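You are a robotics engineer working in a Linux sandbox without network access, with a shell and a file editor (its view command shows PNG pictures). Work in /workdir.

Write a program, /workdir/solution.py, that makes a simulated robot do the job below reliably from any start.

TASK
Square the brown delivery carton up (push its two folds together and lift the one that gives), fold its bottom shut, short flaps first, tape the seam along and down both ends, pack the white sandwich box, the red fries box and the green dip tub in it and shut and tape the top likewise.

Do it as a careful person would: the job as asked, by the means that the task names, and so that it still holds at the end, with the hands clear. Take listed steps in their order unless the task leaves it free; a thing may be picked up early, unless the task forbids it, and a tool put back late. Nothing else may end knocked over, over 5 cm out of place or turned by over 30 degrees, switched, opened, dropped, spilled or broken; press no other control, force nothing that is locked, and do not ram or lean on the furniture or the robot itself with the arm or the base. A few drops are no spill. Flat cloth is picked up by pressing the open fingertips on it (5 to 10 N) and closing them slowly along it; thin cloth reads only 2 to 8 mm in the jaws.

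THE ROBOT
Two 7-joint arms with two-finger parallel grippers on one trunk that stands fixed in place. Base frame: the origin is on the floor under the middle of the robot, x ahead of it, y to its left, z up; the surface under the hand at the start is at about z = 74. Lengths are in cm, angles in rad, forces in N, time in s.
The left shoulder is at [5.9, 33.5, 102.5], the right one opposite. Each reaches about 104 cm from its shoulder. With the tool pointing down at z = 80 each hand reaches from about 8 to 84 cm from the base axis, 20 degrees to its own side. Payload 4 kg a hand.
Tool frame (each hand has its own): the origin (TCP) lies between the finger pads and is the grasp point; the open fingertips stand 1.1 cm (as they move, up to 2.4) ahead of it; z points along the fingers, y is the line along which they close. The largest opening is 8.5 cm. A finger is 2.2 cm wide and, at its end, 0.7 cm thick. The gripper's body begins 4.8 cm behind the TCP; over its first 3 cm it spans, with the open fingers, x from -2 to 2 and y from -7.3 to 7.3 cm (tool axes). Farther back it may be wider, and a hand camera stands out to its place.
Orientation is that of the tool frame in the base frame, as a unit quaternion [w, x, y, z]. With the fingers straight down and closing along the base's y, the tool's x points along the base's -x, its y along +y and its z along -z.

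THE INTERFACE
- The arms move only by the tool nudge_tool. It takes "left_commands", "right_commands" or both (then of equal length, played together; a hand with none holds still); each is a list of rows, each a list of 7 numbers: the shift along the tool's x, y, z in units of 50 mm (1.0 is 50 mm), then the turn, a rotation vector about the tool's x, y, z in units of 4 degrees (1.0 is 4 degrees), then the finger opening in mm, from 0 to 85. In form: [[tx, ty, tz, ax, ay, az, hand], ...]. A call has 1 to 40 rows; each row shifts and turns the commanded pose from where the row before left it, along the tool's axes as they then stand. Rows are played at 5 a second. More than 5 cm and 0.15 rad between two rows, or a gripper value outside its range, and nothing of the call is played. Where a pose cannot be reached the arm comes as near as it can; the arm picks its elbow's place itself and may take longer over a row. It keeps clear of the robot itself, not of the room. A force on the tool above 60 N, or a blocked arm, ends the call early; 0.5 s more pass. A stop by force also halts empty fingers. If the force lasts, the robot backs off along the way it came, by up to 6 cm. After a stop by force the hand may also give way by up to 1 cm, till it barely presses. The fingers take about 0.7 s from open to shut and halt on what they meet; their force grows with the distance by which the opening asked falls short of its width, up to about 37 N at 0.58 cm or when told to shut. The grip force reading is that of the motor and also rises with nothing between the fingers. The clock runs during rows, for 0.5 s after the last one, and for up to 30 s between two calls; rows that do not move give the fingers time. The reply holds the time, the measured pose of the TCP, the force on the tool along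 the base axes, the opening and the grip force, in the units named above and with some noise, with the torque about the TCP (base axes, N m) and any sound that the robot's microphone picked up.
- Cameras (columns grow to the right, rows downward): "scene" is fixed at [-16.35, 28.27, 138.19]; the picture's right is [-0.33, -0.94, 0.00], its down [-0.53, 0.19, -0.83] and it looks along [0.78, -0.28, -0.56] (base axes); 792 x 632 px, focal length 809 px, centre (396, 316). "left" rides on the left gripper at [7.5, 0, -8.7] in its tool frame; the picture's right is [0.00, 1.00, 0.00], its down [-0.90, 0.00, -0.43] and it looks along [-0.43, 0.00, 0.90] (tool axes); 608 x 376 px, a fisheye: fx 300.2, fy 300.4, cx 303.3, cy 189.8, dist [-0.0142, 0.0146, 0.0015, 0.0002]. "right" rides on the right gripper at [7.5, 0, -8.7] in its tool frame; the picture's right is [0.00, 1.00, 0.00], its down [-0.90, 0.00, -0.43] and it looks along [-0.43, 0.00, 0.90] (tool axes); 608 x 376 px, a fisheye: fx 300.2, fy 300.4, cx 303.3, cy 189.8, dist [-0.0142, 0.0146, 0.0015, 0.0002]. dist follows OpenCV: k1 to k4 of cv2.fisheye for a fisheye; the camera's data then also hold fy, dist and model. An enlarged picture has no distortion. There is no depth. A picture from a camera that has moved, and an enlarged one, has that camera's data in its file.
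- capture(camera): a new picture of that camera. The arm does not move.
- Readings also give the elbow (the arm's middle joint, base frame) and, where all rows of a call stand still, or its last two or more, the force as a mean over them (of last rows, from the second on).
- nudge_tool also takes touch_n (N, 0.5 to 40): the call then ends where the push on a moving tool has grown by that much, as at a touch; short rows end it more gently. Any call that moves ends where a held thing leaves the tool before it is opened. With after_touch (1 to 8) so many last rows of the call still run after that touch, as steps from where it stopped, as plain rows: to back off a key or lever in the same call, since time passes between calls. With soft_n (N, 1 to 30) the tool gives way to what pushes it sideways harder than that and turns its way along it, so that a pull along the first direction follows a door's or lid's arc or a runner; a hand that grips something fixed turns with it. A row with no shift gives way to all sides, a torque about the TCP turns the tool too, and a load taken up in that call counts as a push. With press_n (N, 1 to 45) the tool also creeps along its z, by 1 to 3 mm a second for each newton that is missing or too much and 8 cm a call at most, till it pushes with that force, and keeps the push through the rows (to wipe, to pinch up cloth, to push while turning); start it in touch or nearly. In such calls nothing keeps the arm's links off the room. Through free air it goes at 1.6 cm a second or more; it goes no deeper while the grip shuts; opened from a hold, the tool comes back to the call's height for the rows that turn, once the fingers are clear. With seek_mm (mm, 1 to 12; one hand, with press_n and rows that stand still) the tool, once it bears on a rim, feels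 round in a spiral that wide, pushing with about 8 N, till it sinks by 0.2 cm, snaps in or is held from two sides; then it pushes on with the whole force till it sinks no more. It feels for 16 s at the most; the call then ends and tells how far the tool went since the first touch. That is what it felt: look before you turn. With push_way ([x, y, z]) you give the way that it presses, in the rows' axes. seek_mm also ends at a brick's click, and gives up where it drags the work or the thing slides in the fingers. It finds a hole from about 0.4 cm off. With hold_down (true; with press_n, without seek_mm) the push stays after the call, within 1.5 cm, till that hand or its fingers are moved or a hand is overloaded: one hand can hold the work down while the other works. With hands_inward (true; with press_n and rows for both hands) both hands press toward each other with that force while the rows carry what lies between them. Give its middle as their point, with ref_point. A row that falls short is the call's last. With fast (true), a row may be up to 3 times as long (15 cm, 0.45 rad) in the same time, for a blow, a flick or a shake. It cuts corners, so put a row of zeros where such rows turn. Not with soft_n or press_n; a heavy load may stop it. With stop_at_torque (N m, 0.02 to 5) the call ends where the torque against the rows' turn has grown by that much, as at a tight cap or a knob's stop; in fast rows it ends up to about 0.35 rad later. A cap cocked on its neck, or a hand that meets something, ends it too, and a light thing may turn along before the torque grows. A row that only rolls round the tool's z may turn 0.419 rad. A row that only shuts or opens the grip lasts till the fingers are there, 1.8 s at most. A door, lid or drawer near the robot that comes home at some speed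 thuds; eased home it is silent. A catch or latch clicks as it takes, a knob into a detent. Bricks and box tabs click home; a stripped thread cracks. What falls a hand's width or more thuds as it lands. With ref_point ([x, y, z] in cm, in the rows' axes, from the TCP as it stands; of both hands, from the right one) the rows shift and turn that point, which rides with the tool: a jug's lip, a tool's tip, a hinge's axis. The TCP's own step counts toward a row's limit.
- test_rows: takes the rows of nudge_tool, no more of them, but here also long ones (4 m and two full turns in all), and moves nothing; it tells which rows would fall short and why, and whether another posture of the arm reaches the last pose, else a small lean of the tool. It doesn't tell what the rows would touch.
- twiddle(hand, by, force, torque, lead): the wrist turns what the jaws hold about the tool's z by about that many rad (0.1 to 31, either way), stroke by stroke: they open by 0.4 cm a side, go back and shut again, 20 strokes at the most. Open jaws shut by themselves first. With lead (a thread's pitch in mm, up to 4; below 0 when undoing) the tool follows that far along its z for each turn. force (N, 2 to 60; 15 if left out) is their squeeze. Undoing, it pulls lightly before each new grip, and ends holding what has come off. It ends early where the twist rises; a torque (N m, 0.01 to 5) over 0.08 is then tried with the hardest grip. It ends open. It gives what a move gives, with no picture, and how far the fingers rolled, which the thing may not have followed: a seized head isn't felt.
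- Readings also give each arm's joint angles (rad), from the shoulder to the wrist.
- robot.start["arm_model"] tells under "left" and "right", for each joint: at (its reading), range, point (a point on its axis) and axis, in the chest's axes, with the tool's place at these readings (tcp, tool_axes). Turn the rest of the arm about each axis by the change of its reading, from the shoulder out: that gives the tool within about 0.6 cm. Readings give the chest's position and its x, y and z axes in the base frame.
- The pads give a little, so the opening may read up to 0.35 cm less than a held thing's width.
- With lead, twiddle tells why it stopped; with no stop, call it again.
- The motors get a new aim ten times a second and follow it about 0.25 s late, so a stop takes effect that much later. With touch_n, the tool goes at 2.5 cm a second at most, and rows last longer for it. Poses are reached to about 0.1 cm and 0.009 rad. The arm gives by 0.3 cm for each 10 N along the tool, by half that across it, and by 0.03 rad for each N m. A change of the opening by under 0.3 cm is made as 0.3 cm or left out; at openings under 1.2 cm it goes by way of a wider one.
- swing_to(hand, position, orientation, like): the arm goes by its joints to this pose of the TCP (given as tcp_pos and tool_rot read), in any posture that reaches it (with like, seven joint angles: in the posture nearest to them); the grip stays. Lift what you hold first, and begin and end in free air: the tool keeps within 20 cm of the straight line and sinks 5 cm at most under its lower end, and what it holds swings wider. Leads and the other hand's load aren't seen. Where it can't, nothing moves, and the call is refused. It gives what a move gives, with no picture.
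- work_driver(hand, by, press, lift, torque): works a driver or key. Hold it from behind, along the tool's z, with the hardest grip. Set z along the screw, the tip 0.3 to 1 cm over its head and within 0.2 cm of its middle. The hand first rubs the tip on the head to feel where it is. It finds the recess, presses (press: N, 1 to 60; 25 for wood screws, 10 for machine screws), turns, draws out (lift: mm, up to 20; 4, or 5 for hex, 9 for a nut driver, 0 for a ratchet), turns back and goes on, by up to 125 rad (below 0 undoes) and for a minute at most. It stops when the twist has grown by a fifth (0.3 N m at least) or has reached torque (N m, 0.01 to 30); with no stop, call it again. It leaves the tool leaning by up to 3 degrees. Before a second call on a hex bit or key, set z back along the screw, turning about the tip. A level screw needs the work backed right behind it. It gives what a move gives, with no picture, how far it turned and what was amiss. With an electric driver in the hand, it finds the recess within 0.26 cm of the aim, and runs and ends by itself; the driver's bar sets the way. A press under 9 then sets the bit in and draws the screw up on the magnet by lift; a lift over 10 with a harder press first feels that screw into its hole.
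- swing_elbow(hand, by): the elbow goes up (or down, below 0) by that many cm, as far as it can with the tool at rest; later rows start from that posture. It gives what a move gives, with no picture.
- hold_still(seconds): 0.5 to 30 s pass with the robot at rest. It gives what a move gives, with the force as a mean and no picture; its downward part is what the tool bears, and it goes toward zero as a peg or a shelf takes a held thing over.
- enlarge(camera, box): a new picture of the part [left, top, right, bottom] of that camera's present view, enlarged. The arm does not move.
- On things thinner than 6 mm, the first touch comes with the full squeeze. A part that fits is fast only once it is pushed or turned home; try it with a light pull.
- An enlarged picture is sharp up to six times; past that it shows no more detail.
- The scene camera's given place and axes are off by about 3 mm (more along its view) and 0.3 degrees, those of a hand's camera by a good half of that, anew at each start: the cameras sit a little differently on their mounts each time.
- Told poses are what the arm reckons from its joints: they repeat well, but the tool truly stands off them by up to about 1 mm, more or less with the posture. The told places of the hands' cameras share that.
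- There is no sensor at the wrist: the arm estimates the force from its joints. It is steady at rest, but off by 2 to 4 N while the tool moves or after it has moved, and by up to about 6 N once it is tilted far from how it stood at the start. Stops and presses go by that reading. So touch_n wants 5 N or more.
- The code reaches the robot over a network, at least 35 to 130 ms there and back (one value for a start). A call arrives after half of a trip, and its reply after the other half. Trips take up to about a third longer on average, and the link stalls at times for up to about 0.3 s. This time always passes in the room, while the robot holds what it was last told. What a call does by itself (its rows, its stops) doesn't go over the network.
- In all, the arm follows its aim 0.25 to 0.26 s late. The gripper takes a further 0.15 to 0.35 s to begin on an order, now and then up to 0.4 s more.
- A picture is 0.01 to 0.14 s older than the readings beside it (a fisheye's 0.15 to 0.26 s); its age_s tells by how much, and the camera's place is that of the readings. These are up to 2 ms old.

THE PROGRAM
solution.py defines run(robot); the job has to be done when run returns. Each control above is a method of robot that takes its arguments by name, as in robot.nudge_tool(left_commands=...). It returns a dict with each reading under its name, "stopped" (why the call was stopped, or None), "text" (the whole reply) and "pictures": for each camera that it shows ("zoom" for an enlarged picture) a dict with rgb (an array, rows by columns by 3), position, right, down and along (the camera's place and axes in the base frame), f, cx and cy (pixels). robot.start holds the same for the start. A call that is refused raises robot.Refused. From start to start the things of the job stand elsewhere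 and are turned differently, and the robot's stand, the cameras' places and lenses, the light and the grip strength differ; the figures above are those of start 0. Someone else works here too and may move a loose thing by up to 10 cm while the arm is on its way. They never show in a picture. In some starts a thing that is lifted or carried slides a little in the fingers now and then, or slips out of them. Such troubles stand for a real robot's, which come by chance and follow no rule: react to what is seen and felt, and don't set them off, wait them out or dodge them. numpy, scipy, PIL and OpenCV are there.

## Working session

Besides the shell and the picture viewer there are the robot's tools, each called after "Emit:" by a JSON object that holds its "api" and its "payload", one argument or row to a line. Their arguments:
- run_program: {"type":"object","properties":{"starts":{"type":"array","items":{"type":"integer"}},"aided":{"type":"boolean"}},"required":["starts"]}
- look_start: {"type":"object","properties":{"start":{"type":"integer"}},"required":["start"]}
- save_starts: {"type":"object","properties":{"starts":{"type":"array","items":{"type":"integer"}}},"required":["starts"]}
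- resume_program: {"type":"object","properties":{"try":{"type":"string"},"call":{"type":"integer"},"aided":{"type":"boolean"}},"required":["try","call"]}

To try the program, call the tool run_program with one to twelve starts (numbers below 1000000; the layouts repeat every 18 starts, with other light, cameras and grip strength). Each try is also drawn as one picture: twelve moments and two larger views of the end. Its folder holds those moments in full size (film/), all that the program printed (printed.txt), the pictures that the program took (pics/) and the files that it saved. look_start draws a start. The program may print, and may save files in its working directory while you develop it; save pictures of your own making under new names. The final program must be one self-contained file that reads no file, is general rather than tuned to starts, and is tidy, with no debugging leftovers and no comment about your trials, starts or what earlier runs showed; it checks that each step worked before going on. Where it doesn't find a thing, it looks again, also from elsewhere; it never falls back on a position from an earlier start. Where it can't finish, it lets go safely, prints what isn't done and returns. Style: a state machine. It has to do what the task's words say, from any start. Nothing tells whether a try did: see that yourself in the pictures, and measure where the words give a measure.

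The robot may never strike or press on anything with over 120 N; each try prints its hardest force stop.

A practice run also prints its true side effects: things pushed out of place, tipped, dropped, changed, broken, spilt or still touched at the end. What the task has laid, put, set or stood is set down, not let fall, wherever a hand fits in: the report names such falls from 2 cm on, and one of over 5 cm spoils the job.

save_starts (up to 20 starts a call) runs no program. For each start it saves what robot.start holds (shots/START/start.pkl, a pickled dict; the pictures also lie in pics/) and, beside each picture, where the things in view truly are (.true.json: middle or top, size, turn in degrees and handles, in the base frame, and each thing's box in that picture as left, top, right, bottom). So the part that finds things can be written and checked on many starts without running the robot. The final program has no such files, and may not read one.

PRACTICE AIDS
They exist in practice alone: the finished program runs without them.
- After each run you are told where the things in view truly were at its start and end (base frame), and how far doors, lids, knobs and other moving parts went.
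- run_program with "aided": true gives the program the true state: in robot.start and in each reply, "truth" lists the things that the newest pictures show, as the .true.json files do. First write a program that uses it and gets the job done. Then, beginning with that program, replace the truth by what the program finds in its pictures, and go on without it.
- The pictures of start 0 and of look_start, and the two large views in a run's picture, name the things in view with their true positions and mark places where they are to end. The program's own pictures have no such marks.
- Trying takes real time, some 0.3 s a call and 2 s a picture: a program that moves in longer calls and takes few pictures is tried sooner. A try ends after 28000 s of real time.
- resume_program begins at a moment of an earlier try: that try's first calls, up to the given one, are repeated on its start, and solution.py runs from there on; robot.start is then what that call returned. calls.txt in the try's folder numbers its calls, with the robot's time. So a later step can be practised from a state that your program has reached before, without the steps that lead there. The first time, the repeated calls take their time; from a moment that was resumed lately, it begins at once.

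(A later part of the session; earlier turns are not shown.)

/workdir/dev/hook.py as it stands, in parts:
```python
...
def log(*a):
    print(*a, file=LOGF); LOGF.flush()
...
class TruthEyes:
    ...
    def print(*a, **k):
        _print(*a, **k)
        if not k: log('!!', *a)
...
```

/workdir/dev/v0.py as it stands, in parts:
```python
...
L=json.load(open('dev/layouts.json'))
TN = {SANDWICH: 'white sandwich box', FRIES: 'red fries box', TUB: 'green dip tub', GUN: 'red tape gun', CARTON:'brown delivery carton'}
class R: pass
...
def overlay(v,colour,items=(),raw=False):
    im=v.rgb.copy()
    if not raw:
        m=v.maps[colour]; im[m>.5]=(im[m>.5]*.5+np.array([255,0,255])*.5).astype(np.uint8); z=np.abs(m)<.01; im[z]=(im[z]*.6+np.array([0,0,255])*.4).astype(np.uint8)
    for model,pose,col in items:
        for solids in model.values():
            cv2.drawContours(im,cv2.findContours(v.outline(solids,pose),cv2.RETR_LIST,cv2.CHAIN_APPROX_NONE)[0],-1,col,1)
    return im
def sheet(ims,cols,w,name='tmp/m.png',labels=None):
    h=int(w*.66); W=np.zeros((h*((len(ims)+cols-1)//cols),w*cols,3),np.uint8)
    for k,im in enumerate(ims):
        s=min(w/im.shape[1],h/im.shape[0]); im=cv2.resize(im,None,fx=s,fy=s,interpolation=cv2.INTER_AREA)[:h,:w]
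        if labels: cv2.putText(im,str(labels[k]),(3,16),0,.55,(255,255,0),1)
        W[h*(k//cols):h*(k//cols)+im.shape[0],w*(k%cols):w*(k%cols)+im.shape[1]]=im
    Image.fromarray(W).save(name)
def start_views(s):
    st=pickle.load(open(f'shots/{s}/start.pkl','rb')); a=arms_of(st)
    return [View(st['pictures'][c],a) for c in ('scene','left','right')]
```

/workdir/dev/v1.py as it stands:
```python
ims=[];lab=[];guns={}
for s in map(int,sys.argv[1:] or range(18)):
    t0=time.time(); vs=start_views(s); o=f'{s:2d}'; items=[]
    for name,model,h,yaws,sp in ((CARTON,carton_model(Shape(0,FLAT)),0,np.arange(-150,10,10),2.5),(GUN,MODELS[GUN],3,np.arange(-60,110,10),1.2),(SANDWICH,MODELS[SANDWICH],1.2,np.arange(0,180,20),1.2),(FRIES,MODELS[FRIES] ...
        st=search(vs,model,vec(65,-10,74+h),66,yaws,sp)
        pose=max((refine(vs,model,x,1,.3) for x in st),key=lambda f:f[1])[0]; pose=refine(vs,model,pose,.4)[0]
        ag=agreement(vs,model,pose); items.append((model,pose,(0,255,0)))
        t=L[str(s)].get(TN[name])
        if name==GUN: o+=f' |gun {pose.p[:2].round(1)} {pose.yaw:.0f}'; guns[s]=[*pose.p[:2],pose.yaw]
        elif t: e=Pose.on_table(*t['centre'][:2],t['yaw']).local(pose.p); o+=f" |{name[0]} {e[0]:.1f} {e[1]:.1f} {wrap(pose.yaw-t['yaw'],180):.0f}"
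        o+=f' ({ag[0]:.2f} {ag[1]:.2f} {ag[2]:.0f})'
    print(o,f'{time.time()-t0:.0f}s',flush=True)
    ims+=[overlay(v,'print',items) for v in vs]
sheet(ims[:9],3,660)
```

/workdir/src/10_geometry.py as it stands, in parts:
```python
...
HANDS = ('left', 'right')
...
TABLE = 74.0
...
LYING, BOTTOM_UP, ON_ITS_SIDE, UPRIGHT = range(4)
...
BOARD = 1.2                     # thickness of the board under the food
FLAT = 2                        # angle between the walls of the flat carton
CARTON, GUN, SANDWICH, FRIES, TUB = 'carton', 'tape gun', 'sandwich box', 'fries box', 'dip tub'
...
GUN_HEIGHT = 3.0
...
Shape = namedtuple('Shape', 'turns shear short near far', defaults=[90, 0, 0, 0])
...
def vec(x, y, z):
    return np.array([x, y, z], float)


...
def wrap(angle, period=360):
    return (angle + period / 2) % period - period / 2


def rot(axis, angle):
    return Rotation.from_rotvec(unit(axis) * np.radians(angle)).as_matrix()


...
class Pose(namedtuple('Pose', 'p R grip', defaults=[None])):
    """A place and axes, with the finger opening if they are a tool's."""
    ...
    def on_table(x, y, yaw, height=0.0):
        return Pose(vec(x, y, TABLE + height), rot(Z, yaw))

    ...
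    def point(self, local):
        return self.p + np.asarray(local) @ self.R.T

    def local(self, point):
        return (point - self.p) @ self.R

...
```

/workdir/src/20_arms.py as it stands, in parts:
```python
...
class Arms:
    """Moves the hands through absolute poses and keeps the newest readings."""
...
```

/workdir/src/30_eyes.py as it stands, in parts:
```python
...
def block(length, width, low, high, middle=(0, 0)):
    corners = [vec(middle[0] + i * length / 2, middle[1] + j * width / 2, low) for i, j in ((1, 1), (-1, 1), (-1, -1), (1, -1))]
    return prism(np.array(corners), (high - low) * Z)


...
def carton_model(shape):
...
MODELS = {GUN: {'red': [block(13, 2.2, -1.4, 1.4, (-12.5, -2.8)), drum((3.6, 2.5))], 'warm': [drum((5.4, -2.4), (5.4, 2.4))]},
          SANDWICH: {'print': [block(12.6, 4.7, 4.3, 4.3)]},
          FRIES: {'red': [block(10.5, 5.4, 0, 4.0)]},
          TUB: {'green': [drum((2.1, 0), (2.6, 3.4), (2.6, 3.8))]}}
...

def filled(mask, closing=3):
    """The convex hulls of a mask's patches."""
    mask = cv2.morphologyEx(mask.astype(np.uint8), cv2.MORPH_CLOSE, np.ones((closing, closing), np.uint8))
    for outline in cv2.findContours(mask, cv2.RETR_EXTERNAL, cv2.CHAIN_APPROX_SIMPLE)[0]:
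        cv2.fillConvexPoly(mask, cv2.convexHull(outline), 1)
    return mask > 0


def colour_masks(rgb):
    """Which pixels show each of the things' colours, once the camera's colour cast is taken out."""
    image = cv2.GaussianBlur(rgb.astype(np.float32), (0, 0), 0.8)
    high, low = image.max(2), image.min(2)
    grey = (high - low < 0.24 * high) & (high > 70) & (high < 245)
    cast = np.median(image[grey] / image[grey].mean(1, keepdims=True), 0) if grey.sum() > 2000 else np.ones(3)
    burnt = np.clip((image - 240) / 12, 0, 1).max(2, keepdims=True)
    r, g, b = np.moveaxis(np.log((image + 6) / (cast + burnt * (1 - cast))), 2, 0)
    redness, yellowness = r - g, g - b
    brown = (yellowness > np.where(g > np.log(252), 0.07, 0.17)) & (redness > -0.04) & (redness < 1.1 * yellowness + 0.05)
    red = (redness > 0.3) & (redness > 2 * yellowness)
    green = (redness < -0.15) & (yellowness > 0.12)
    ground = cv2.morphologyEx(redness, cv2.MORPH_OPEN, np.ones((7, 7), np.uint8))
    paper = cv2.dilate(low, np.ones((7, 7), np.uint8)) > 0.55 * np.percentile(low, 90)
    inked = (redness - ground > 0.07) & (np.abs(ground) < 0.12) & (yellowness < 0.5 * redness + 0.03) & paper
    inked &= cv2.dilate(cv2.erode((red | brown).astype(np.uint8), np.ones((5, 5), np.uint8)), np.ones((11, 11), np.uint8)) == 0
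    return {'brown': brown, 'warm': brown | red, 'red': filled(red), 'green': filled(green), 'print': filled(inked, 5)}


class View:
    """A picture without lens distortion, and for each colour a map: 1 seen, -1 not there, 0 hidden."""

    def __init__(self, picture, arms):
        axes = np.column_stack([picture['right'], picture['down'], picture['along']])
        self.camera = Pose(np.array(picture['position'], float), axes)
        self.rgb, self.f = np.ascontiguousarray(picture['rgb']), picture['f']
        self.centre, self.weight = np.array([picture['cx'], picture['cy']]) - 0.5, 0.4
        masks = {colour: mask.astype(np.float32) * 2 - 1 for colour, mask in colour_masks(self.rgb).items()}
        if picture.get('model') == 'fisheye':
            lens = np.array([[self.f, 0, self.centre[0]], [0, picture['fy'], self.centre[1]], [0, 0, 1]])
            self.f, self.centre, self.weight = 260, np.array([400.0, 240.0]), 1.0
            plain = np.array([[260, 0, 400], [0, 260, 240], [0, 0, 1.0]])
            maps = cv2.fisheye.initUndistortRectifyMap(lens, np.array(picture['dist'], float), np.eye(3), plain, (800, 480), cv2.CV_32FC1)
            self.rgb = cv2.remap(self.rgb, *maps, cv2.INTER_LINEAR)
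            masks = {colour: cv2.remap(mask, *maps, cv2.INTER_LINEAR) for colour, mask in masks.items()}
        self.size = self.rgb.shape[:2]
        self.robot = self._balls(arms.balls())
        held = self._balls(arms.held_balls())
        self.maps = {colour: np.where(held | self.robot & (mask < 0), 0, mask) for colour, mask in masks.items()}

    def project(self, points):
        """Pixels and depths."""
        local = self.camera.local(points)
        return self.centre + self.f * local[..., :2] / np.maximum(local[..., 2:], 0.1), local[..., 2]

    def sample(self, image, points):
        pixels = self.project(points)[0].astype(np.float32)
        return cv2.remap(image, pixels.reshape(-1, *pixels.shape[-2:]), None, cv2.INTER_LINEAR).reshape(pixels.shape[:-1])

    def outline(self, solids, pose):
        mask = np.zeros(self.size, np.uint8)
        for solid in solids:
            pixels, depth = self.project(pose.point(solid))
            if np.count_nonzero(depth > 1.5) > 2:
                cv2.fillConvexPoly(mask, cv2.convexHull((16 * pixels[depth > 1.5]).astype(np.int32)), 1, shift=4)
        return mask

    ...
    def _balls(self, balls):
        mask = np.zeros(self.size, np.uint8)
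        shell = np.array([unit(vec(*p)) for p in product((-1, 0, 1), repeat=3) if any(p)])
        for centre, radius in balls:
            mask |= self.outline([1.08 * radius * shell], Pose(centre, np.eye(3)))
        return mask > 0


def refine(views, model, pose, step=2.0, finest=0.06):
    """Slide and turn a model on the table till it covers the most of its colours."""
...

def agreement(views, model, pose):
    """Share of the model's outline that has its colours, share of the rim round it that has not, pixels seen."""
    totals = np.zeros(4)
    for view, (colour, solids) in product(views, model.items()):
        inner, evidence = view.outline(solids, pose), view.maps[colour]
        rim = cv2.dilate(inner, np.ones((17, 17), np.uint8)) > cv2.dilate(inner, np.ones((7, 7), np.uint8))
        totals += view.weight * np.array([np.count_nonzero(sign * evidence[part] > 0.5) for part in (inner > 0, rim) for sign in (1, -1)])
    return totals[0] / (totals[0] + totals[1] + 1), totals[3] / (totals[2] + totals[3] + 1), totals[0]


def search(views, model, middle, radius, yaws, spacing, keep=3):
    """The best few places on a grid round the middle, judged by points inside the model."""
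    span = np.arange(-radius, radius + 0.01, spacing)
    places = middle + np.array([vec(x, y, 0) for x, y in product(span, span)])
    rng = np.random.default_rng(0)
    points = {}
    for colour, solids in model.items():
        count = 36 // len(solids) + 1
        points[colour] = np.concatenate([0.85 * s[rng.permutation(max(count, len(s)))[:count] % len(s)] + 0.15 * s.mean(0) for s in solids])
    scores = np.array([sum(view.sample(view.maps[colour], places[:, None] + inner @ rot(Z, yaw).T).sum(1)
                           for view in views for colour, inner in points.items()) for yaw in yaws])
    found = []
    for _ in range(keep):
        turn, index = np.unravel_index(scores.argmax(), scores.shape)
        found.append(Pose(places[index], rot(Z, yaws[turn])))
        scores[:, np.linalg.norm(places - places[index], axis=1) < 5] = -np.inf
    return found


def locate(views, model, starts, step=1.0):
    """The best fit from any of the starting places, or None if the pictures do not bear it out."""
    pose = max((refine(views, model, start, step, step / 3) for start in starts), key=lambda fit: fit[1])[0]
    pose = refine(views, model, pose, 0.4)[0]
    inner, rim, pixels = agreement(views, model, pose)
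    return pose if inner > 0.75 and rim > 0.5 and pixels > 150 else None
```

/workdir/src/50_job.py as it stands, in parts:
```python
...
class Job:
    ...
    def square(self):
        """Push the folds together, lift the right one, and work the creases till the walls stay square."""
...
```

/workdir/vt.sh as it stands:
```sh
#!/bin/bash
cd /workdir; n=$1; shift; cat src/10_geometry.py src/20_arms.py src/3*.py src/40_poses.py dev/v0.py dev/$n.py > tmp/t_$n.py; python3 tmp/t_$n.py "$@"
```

View /workdir/tmp/m.png

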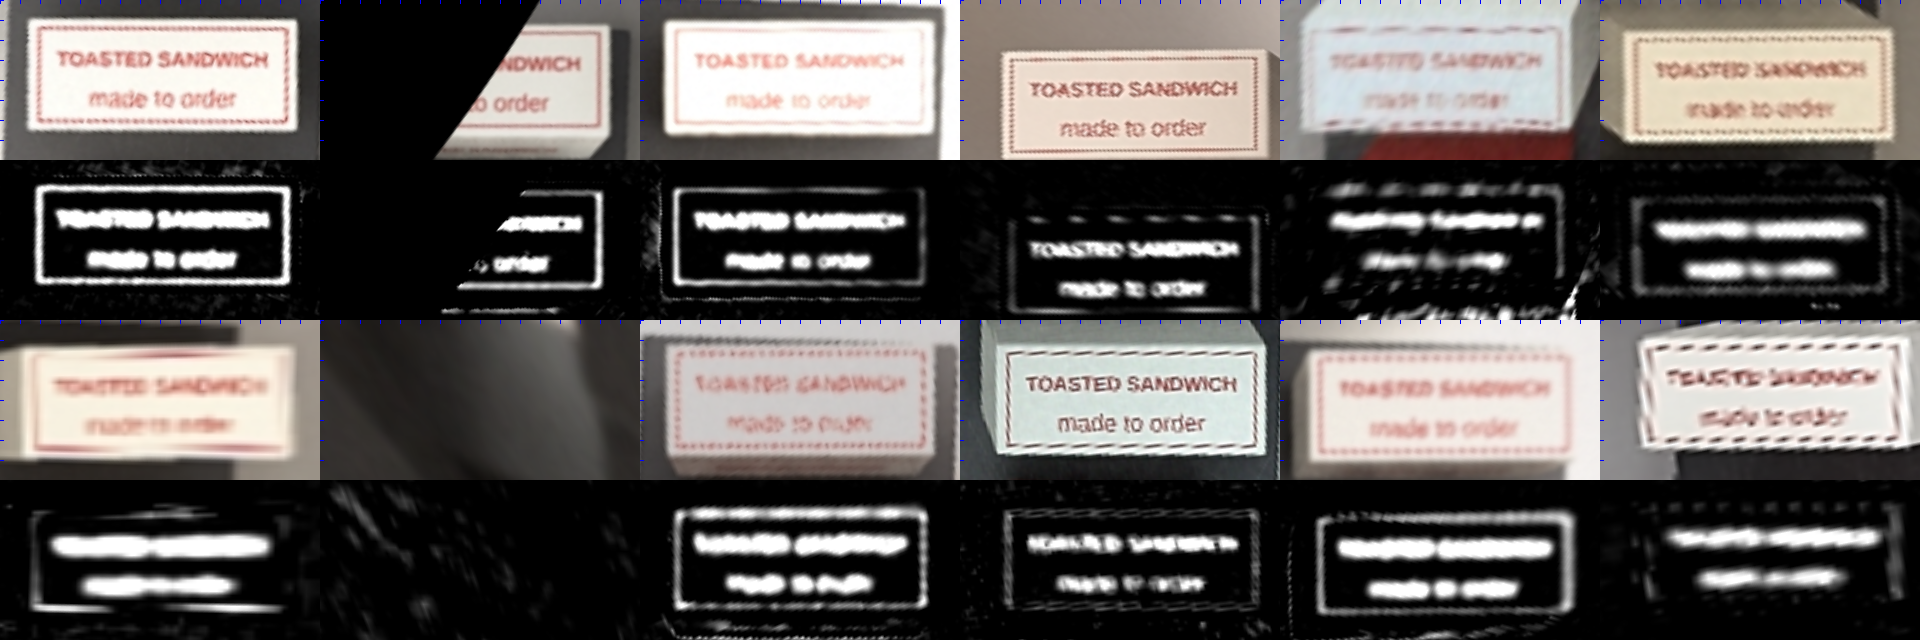

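```bash
cd /workdir && python3 - <<'E'
p='src/30_eyes.py'; s=open(p).read()
s=s.replace("SANDWICH: {'print': [block(12.6, 4.7, 4.3, 4.3)]},","SANDWICH: {'ink': [block(10.6, 0.9, 4.3, 4.3, (0, 0.8)), block(7.4, 0.8, 4.3, 4.3, (0, -1.2))],\n                     'pale': [block(13, 5.2, 4.3, 4.3)]},")
a=s.index("    ground = cv2.morph"); b=s.index("class View")
s=s[:a]+'''    square = np.ones((9, 9), np.uint8)
    paper = cv2.morphologyEx(np.dstack([r, g, b]), cv2.MORPH_CLOSE, square)
    pale = (np.ptp(paper, axis=2) < 0.3) & (paper.min(2) > np.log(0.5 * np.percentile(low, 90) + 6))
    stain = (paper[..., 1] - g + paper[..., 2] - b) / 2 - 1.2 * (paper[..., 0] - r)
    ink = cv2.morphologyEx((cv2.GaussianBlur(stain, (0, 0), 1.2) > 0.035).astype(np.uint8), cv2.MORPH_CLOSE, square[:4, :4]) > 0
    return {'brown': brown, 'warm': brown | red, 'red': filled(red), 'green': filled(green), 'pale': pale, 'ink': ink & pale}


'''+s[b:]
s=s.replace('''def filled(mask, closing=3):''','def filled(mask):').replace("np.ones((closing, closing), np.uint8)","np.ones((3, 3), np.uint8)")
s=s.replace('''        for centre, radius in balls:
            mask |=''','''        for centre, radius in balls:
            if self.camera.local(centre)[2] > 2 * radius or np.linalg.norm(centre - self.camera.p) > 16:
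                mask |=''').replace("            mask |= self.outline([1.08","            mask |= self.outline([1.08")
a=s.index("def agreement")
s=s[:a]+'''def agreement(views, model, pose):
    """Share of the model's outline that has its colours, share of the rim round it that has not, pixels seen."""
    totals = np.zeros((len(model), 4))
    for view, (index, (colour, solids)) in product(views, enumerate(model.items())):
        inner, evidence = view.outline(solids, pose), view.maps[colour]
        rim = cv2.dilate(inner, np.ones((15, 15), np.uint8)) > cv2.dilate(inner, np.ones((7, 7), np.uint8))
        totals[index] += [view.weight * np.count_nonzero(sign * evidence[part] > 0.5) for part in (inner > 0, rim) for sign in (1, -1)]
    hits, misses, spilt, clear = totals.T
    return (hits / (hits + misses + 1)).min(), clear[0] / (spilt[0] + clear[0] + 1), hits[0]


def search(views, model, middle, radius, yaws, spacing, keep=4):
    """The best few places on a grid round the middle, judged by points inside the model."""
    span = np.arange(-radius, radius + 0.01, spacing)
    grid = middle + np.stack(np.meshgrid(span, span, [0.0]), -1)[:, :, 0]
    rng = np.random.default_rng(0)
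    points = {colour: np.concatenate([rng.dirichlet(np.full(len(solid), 2 / len(solid)), 36 // len(solids) + 1) @ solid for solid in solids])
              for colour, solids in model.items()}
    colour, inner = next(iter(points.items()))
    near = np.max([view.sample(view.maps[colour], grid + inner[:, 2].mean() * Z) for view in views], 0)
    places = grid[cv2.dilate(near, np.ones((5, 5), np.uint8)) > 0][:30000]
    if not len(places):
        return []
    scores = np.array([sum(view.sample(view.maps[colour], places[:, None] + inner @ rot(Z, yaw).T).sum(1)
                           for view in views for colour, inner in points.items()) for yaw in yaws])
    found = []
    while len(found) < keep and np.isfinite(scores.max()):
        turn, index = np.unravel_index(scores.argmax(), scores.shape)
        found.append(Pose(places[index], rot(Z, yaws[turn])))
        scores[:, np.linalg.norm(places - places[index], axis=1) < 5] = -np.inf
    return found


def best_fit(views, model, starts):
    """The fit from any of the starting places that the pictures bear out best, and its agreement."""
    def merit(pose):
        inner, rim, pixels = agreement(views, model, pose)
        return (inner + rim) * min(1, pixels / 150) + 0.03 * np.log(pixels + 1)

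    pose = max((refine(views, model, start, 1.0, 0.3)[0] for start in starts), key=merit)
    pose = refine(views, model, pose, 0.4)[0]
    return pose, agreement(views, model, pose)
'''
open(p,'w').write(s)
p='dev/v1.py'; s=open(p).read()
s=s.replace("np.arange(0,180,20),1.2),(FRIES","np.arange(0,360,12),.7),(FRIES").replace('''        pose=max((refine(vs,model,x,1,.3) for x in st),key=lambda f:f[1])[0]; pose=refine(vs,model,pose,.4)[0]
        ag=agreement(vs,model,pose);''','''        pose,ag=best_fit(vs,model,st);''').replace("'print'","'ink'")
s+="json.dump(guns,open('tmp/guns.json','w'))\n"
open(p,'w').write(s)
E
./vt.sh v1
```

```text
 0 |c 0.1 0.2 0 (0.97 0.94 85961) |gun [ 92.2 -27.6] 30 (0.76 0.91 3030) |s -3.8 60.7 49 (0.57 0.77 351) |f -0.2 -0.3 2 (0.98 0.92 11624) |d -0.1 -0.4 -67 (1.00 0.87 2320) 4s
 1 |c 0.0 0.0 0 (0.98 0.98 90451) |gun [ 70.1 -66. ] 16 (0.81 0.98 4497) |s -10.7 -33.1 49 (0.31 0.99 55) |f 0.2 -0.0 -0 (0.97 0.98 4393) |d 0.1 -0.0 -56 (0.88 0.99 1662) 4s
 2 |c 0.2 -0.0 -1 (0.96 1.00 75357) |gun [100.1 -31.7] 43 (0.71 1.00 1631) |s -0.1 -0.1 0 (0.65 0.90 1077) |f 0.1 -0.1 1 (0.99 0.98 10920) |d 0.0 -0.1 87 (0.97 0.99 5400) 4s
 3 |c 0.4 0.1 -1 (0.97 1.00 77880) |gun [39.5 25.1] -17 (0.65 0.54 6949) |s -0.1 -0.0 -1 (0.85 0.95 1977) |f -0.1 -0.0 -1 (1.00 1.00 13514) |d 0.0 0.3 -33 (0.95 1.00 3400) 3s
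 4 |c 0.2 -0.0 -0 (0.97 0.99 87863) |gun [ 94.3 -36.5] 44 (0.88 1.00 4593) |s -0.3 -0.2 -0 (0.62 0.99 1453) |f 0.0 -0.2 0 (0.98 0.99 13592) |d 0.5 -0.2 88 (0.93 0.98 2948) 4s
 5 |c 0.1 0.2 0 (0.98 1.00 73812) |gun [ 95.8 -37.9] 30 (0.92 1.00 3337) |s -0.2 0.1 -1 (0.59 0.89 1230) |f -0.1 0.1 0 (0.99 1.00 12933) |d -0.1 0.2 -69 (0.94 1.00 1830) 4s
 6 |c -0.2 0.4 -1 (0.98 0.95 83984) |gun [ 92.2 -30.9] 46 (0.95 1.00 5878) |s -0.1 -0.0 0 (0.42 0.95 777) |f -0.3 0.2 -1 (0.99 0.99 10606) |d -0.2 0.1 1 (0.97 0.98 4708) 3s
 7 |c 0.3 0.1 -0 (0.98 0.98 109104) |gun [ 70.7 -64.1] -17 (0.77 1.00 3825) |s 4.2 0.4 -6 (0.33 0.96 63) |f 0.2 0.1 -1 (0.98 0.99 5999) |d 0.2 0.1 8 (0.87 0.99 2727) 3s
 8 |c 0.2 0.1 -1 (0.98 0.98 89878) |gun [ 91.2 -35. ] 52 (0.85 1.00 4179) |s 0.0 -0.0 3 (0.69 0.99 1415) |f 0.0 -0.1 -1 (0.97 0.98 13203) |d 0.0 -0.5 -83 (0.93 0.99 1978) 3s
 9 |c -0.0 0.0 0 (0.97 1.00 40034) |gun [ 67.4 -65.9] 13 (0.83 0.99 3380) |s -0.3 -0.0 -1 (0.25 0.99 257) |f 0.1 -0.1 -1 (0.93 1.00 5742) |d 0.5 -0.1 -59 (0.45 1.00 712) 4s
10 |c 0.3 -0.0 -0 (0.97 1.00 52738) |gun [ 94.9 -37.1] 45 (0.90 0.99 2299) |s -0.4 0.1 1 (0.72 1.00 822) |f 0.1 0.0 0 (0.98 1.00 6422) |d -0.0 0.1 45 (0.98 1.00 3234) 3s
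11 |c 0.2 0.1 0 (0.98 0.97 79842) |gun [ 94.5 -34.2] 22 (0.93 1.00 5651) |s 0.3 0.1 -1 (0.64 0.96 1567) |f -0.0 0.1 0 (0.99 1.00 9073) |d -0.0 0.1 19 (0.89 1.00 2521) 4s
12 |c 0.4 0.1 -0 (0.99 1.00 97436) |gun [ 66.2 -58.2] -1 (0.95 0.99 5442) |s 0.2 -0.3 -0 (0.83 0.97 1242) |f -0.4 -0.2 1 (1.00 1.00 6680) |d -0.2 -0.3 -46 (0.98 1.00 1812) 3s
13 |c 0.1 0.3 -0 (0.94 1.00 92828) |gun [ 95.1 -36.7] 39 (0.88 1.00 4317) |s 0.8 0.3 -2 (0.63 0.99 845) |f 0.1 0.1 0 (0.98 1.00 11049) |d 0.1 0.1 36 (1.00 1.00 6311) 4s
14 |c -0.1 0.1 0 (0.98 1.00 82962) |gun [ 71.2 -62.7] -2 (0.94 1.00 4764) |s -0.6 -0.4 -2 (0.27 0.97 307) |f -0.1 0.0 1 (0.99 1.00 6493) |d 0.0 -0.1 -77 (0.94 1.00 2171) 4s
15 |c 0.1 0.2 1 (0.98 1.00 82371) |gun [ 76.8 -58.3] -2 (0.91 0.98 4878) |s 0.4 0.4 4 (0.65 0.99 301) |f 0.1 0.1 2 (0.98 0.98 5965) |d 0.2 0.1 -38 (0.96 0.99 2602) 4s
16 |c 0.2 0.2 0 (0.98 1.00 80452) |gun [ 95.4 -36.8] 42 (0.86 1.00 3306) |s 4.3 58.9 77 (0.80 0.85 342) |f 0.1 -0.0 0 (0.98 0.91 14811) |d 0.1 -0.1 81 (0.90 0.92 2435) 4s
17 |c 0.1 0.0 -1 (0.98 1.00 97412) |gun [ 98.6 -35.6] 54 (0.94 0.99 3168) |s -0.2 -0.9 15 (0.68 0.90 850) |f -0.2 -0.1 0 (0.99 0.99 15265) |d -0.1 -0.2 -77 (0.98 1.00 4253) 4s
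```

```bash
cd /workdir && python3 - <<'E'
p='src/30_eyes.py'; s=open(p).read()
s=s.replace("""SANDWICH: {'ink': [block(10.6, 0.9, 4.3, 4.3, (0, 0.8)), block(7.4, 0.8, 4.3, 4.3, (0, -1.2))],
                     'pale': [block(13, 5.2, 4.3, 4.3)]},""","SANDWICH: {'print': [block(10.6, 3.4, 4.3, 4.3)], 'pale': [block(13, 5.2, 4.3, 4.3)]},")
a=s.index("    ink = cv2.morph"); b=s.index("class View")
s=s[:a]+'''    coloured = cv2.morphologyEx((red | brown).astype(np.uint8), cv2.MORPH_OPEN, square[:6, :6])
    pale &= cv2.dilate(coloured, square[:5, :5]) == 0
    density = cv2.GaussianBlur(np.clip(stain - 0.008, 0, 0.08) * pale, (0, 0), 0.7 * scale)
    peak = cv2.dilate(density, np.ones((int(5 * scale) | 1,) * 2, np.uint8))
    masks = {'brown': brown, 'warm': brown | red, 'red': filled(red), 'green': filled(green), 'pale': pale}
    maps = {colour: mask.astype(np.float32) * 2 - 1 for colour, mask in masks.items()}
    return {**maps, 'print': np.clip(4 * density / np.maximum(peak, 0.012) - 2, -1, 1).astype(np.float32)}


'''+s[b:]
s=s.replace("def colour_masks(rgb):\n    \"\"\"Which pixels show each of the things' colours, once the camera's colour cast is taken out.","def colour_maps(rgb, scale):\n    \"\"\"For each of the things' colours a map, 1 where it shows and -1 where not; scale is in pixels a cm.")
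s=s.replace("masks = {colour: mask.astype(np.float32) * 2 - 1 for colour, mask in colour_masks(self.rgb).items()}","""lid = self.camera.p[2] - TABLE - 5
        masks = colour_maps(self.rgb, np.clip(self.f * max(-axes[2, 2], 0.6) / max(lid, 1), 4, 20) * 0.8)""")
s=s.replace("sign * evidence[part] > 0.5","sign * evidence[part] > 0.1")
s+='''

class Eyes:
    """Finds the things in the three cameras' pictures."""

    def __init__(self, robot, arms):
        self.robot, self.arms = robot, arms
        self.views, self.taken = {}, None
        self.strayed = False

    def look(self):
        """The views of the moment. A camera behind the tape gun shows nothing else."""
        if self.taken is not self.arms.reading:
            self.views, self.taken = {}, self.arms.reading
        self.strayed = False
        cameras = [name for name in ('scene', *HANDS) if self.arms.carrying.get(name) != GUN]
        for name in cameras:
            if name not in self.views:
                self.views[name] = View(self.robot.capture(camera=name)['pictures'][name], self.arms)
        return [self.views[name] for name in cameras]

    def find(self, model, middle, radius, yaws, spacing, guess=None):
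        """Where a model fits, or None; a guess that fits well saves the search."""
        views = self.look()
        if guess:
            pose, (inner, rim, pixels) = best_fit(views, model, [guess])
            if inner > 0.85 and rim > 0.8 and pixels > 1000:
                return pose
        starts = search(views, model, middle, radius, yaws, spacing) + [guess] * bool(guess)
        if starts:
            pose, (inner, rim, pixels) = best_fit(views, model, starts)
            if inner > 0.68 and rim > 0.65 and pixels > 150:
                return pose
        return None

    def survey(self):
        """All the things that are in view."""
        middle, found = vec(65, -10, TABLE), {}
        found[CARTON] = self.find(carton_model(Shape(LYING, FLAT)), middle, 45, np.arange(-150, 10, 10), 2.5)
        found[GUN] = self.find(MODELS[GUN], middle + GUN_HEIGHT * Z, 70, np.arange(-80, 120, 10), 1.2)
        for name in (FRIES, TUB, SANDWICH):
            near = found.get(FRIES)
            found[name] = self.find(MODELS[name], near.p if near else middle + BOARD * Z, 22 if near else 70,
                                    [0] if name == TUB else np.arange(0, 180, 20), 1.2)
        return {name: pose for name, pose in found.items() if pose}

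    def table_edge(self, flat):
        """The table's near edge, as a pose whose y leads onto the table."""
        views = self.look()
        brightness = [np.log(cv2.GaussianBlur(view.rgb.max(2).astype(np.float32), (0, 0), 1) + 8) for view in views]
        depths = np.arange(-32, -9, 0.25)
        strip = np.stack(np.meshgrid(np.arange(-40.0, 40), depths, [0.0]), -1)[:, :, 0]
        options = []
        for turn in range(-24, 25):
            frame, steps = flat @ Pose(0 * X, rot(Z, turn)), 0
            for view, image in zip(views, brightness):
                seen = np.abs(view.sample(view.maps['brown'], frame.point(strip))) > 0.99
                values = view.sample(image, frame.point(strip))
                steps = steps + (np.clip(values[6:] - values[:-6], -0.4, 0.6) * seen[6:] * seen[:-6]).sum(1)
            steps = np.convolve(steps, np.ones(5), 'same')
            options.append((steps.max(), frame @ Pose(depths[steps.argmax() + 3] * Y, np.eye(3))))
        return max(options, key=lambda option: option[0])[1]

    def carton(self, guess, shape):
        return self.find(carton_model(shape), guess.p, 14, guess.yaw + np.arange(-30, 31, 10), 2.0, guess)

    def likeliest(self, box, shapes):
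        views = self.look()
        return max(shapes, key=lambda shape: refine(views, carton_model(shape), box, 2.0, 0.2)[1])

    def gun(self, guess):
        return self.find(MODELS[GUN], guess.p, 15, guess.yaw + np.arange(-60, 61, 10), 1.0, guess)

    def food(self, name, guess):
        yaws = guess.yaw + np.arange(-90, 90, 15) if name != TUB else [guess.yaw]
        return self.find(MODELS[name], guess.p, 15, yaws, 1.0, guess)

    def inside(self, name, box):
        return True
'''
open(p,'w').write(s)
p='dev/v1.py'
open(p,'w').write('''
class Rb:
    def __init__(s,st): s.start=st
    def capture(s,camera): return s.start
ims=[];guns={};E=json.load(open('dev/edges.json'))
_bf=best_fit; AG=[]
def best_fit(*a):
    r=_bf(*a); AG.append(r[1]); return r
for s in map(int,sys.argv[1:] or range(18)):
    t0=time.time(); rb=Rb(pickle.load(open(f'shots/{s}/start.pkl','rb'))); e=Eyes(rb,Arms(rb)); AG.clear(); f=e.survey(); o=f'{s:2d}'; items=[]
    for name,ag in zip((CARTON,GUN,FRIES,TUB,SANDWICH),AG):
        pose=f.get(name); t=L[str(s)].get(TN[name])
        if not pose: o+=f' |{name[0]} NONE'
        elif name==GUN: o+=f' |gun {pose.p[:2].round(1)} {pose.yaw:.0f}'; guns[s]=[*pose.p[:2],pose.yaw]
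        elif t: d=Pose.on_table(*t['centre'][:2],t['yaw']).local(pose.p); o+=f" |{name[0]} {d[0]:.1f} {d[1]:.1f} {wrap(pose.yaw-t['yaw'],180)*(name!=TUB):.0f}"
        if pose: items.append((MODELS.get(name) or carton_model(Shape(0,FLAT)),pose,(0,255,0)))
        o+=f' ({ag[0]:.2f} {ag[1]:.2f} {ag[2]:.0f})'
    ed=e.table_edge(f[CARTON]); o+=f' edge {ed.yaw-E[str(s)][0]:.0f} {ed.p@ed.R[:,1]-E[str(s)][1]:.1f}'
    print(o,f'{time.time()-t0:.0f}s',flush=True)
    ims+=[overlay(v,'print',items) for v in e.look()]
sheet(ims[:9],3,660)
json.dump(guns,open('tmp/guns.json','w'))
''')
E
./vt.sh v1
```

```text
 0 |c 0.2 0.2 0 (0.97 0.93 86249) |gun [ 92.3 -27.7] 29 (0.76 0.92 3128) |f -0.1 -0.3 2 (0.97 0.93 11686) |d -0.1 -0.3 0 (1.00 0.86 2322) |s NONE (0.63 0.97 3147) edge 0 -0.3 3s
 1 |c 0.1 0.0 0 (0.98 0.99 90757) |gun [ 70.1 -66.1] 18 (0.80 0.98 4581) |f 0.2 0.0 -2 (0.96 0.98 4422) |d 0.1 -0.1 0 (0.87 0.99 1697) |s -2.0 1.5 -25 (0.80 0.81 727) edge 0 0.2 3s
 2 |c 0.2 0.0 -1 (0.96 1.00 75788) |gun [ 99.9 -31.6] 48 (0.71 1.00 1694) |f 0.1 -0.1 1 (0.98 0.96 10981) |d 0.0 -0.2 0 (0.97 0.97 5451) |s 0.3 0.1 5 (0.70 0.97 2427) edge -1 0.5 3s
 3 |c 0.4 0.2 -1 (0.96 1.00 78145) |t NONE (0.65 0.54 6970) |f -0.0 0.0 -1 (1.00 1.00 13558) |d 0.0 0.4 -0 (0.94 1.00 3440) |s 0.0 0.2 -1 (0.74 0.99 3697) edge 0 -0.3 3s
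 4 |c 0.2 -0.0 0 (0.97 0.99 88233) |gun [ 94.1 -36.5] 45 (0.87 1.00 4732) |f -0.0 -0.3 -0 (0.97 0.98 13667) |d 0.5 -0.3 -0 (0.93 0.98 2949) |s NONE (0.55 0.98 2747) edge 0 -0.1 3s
 5 |c 0.1 0.1 0 (0.98 1.00 74218) |gun [ 95.7 -37.9] 30 (0.92 1.00 3410) |f -0.0 0.2 0 (0.99 1.00 13015) |d -0.1 0.2 0 (0.94 1.00 1854) |s NONE (0.56 0.96 2510) edge 0 -0.1 3s
 6 |c -0.2 0.4 -1 (0.98 0.95 84310) |gun [ 92.2 -31. ] 46 (0.94 1.00 5987) |f -0.2 0.2 0 (0.98 0.98 10658) |d -0.2 0.1 -0 (0.97 0.97 4743) |s NONE (0.61 0.99 2230) edge 0 0.1 3s
 7 |c 0.3 0.1 -0 (0.98 0.98 109408) |gun [ 70.7 -64.1] -17 (0.77 1.00 3948) |f 0.1 0.1 1 (0.98 0.98 6032) |d 0.2 0.1 -0 (0.87 0.99 2744) |s NONE (0.66 0.99 458) edge -0 0.1 3s
 8 |c 0.2 0.0 -0 (0.98 0.98 90350) |gun [ 91.2 -35. ] 54 (0.85 1.00 4250) |f 0.0 0.0 -3 (0.97 0.98 13297) |d -0.0 -0.5 -0 (0.93 1.00 1980) |s NONE (0.67 0.97 3061) edge -0 0.1 3s
 9 |c 0.0 0.1 0 (0.96 1.00 40209) |gun [ 67.4 -65.9] 12 (0.82 0.99 3462) |f 0.0 -0.1 -2 (0.93 0.99 5779) |d NONE (0.45 1.00 734) |s NONE (0.39 0.99 797) edge 0 -0.2 3s
10 |c 0.3 0.0 -0 (0.97 1.00 52942) |gun [ 94.9 -37.1] 45 (0.90 0.99 2356) |f 0.2 0.1 1 (0.98 0.99 6418) |d 0.1 0.1 0 (0.98 1.00 3264) |s NONE (0.63 1.00 1501) edge -0 0.3 3s
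11 |c 0.3 0.1 0 (0.98 0.97 80163) |gun [ 94.6 -34.2] 22 (0.92 1.00 5732) |f -0.1 0.1 0 (0.98 1.00 9132) |d -0.1 0.1 0 (0.88 1.00 2557) |s NONE (0.51 0.97 2785) edge 0 -0.1 3s
12 |c 0.3 0.1 -0 (0.99 1.00 97650) |gun [ 66.1 -58.3] -2 (0.95 0.99 5504) |f -0.2 -0.1 0 (1.00 1.00 6726) |d -0.2 -0.3 -0 (0.97 1.00 1838) |s -0.4 0.1 1 (0.73 1.00 2325) edge -0 0.2 2s
13 |c 0.1 0.2 0 (0.93 1.00 93522) |gun [ 95.1 -36.6] 39 (0.87 1.00 4422) |f 0.1 0.1 -0 (0.98 1.00 11126) |d 0.1 0.2 -0 (1.00 1.00 6359) |s NONE (0.46 1.00 1352) edge 0 0.2 3s
14 |c -0.1 0.1 -0 (0.98 1.00 83250) |gun [ 71.1 -62.7] -1 (0.94 1.00 4847) |f -0.0 0.0 2 (0.98 1.00 6550) |d 0.0 -0.2 0 (0.93 1.00 2210) |s NONE (0.57 0.97 1195) edge -0 0.0 3s
15 |c 0.3 0.2 0 (0.98 1.00 82723) |gun [ 76.8 -58.3] -1 (0.91 0.97 4920) |f 0.2 0.1 2 (0.98 0.98 5966) |d 0.2 0.2 -0 (0.96 0.99 2622) |s 1.1 0.3 6 (0.87 1.00 943) edge 0 -0.1 3s
16 |c 0.2 0.2 0 (0.97 1.00 80778) |gun [ 95.3 -36.9] 41 (0.85 1.00 3457) |f 0.1 0.0 1 (0.98 0.89 14938) |d 0.0 -0.3 0 (0.90 0.91 2438) |s NONE (0.63 0.95 4076) edge 0 0.2 3s
17 |c 0.1 0.0 -0 (0.98 1.00 97754) |gun [ 98.6 -35.6] 55 (0.93 0.98 3230) |f -0.2 -0.1 0 (0.99 0.99 15305) |d -0.1 -0.1 0 (0.98 1.00 4284) |s NONE (0.67 0.93 1732) edge -0 0.4 3s
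```

```bash
cd /workdir && cat > dev/v3.py <<'E'
ims=[];lab=[]
for s in (4,13,11,9,1,14):
    t=L[str(s)][TN[SANDWICH]]; P=Pose.on_table(*t['centre'][:2],t['yaw'],1.2)
    for v in start_views(s):
        c=v.project(P.p+4*Z)[0]; c=np.clip(c,[70,50],np.array(v.size[::-1])-[70,50]).astype(int); sl=np.s_[c[1]-50:c[1]+50,c[0]-70:c[0]+70]
        a=overlay(v,'print',[(MODELS[SANDWICH],P,(0,255,0))],True)[sl]; b=np.dstack([(v.maps['print']*127+128),(v.maps['print']*127+128),v.maps['pale']*127+128]).astype(np.uint8)[sl]
        ims+=[a,b]; lab+=[s,'']
sheet(ims,6,280,labels=lab)
E
./vt.sh v3
```

```text
(no output)
```

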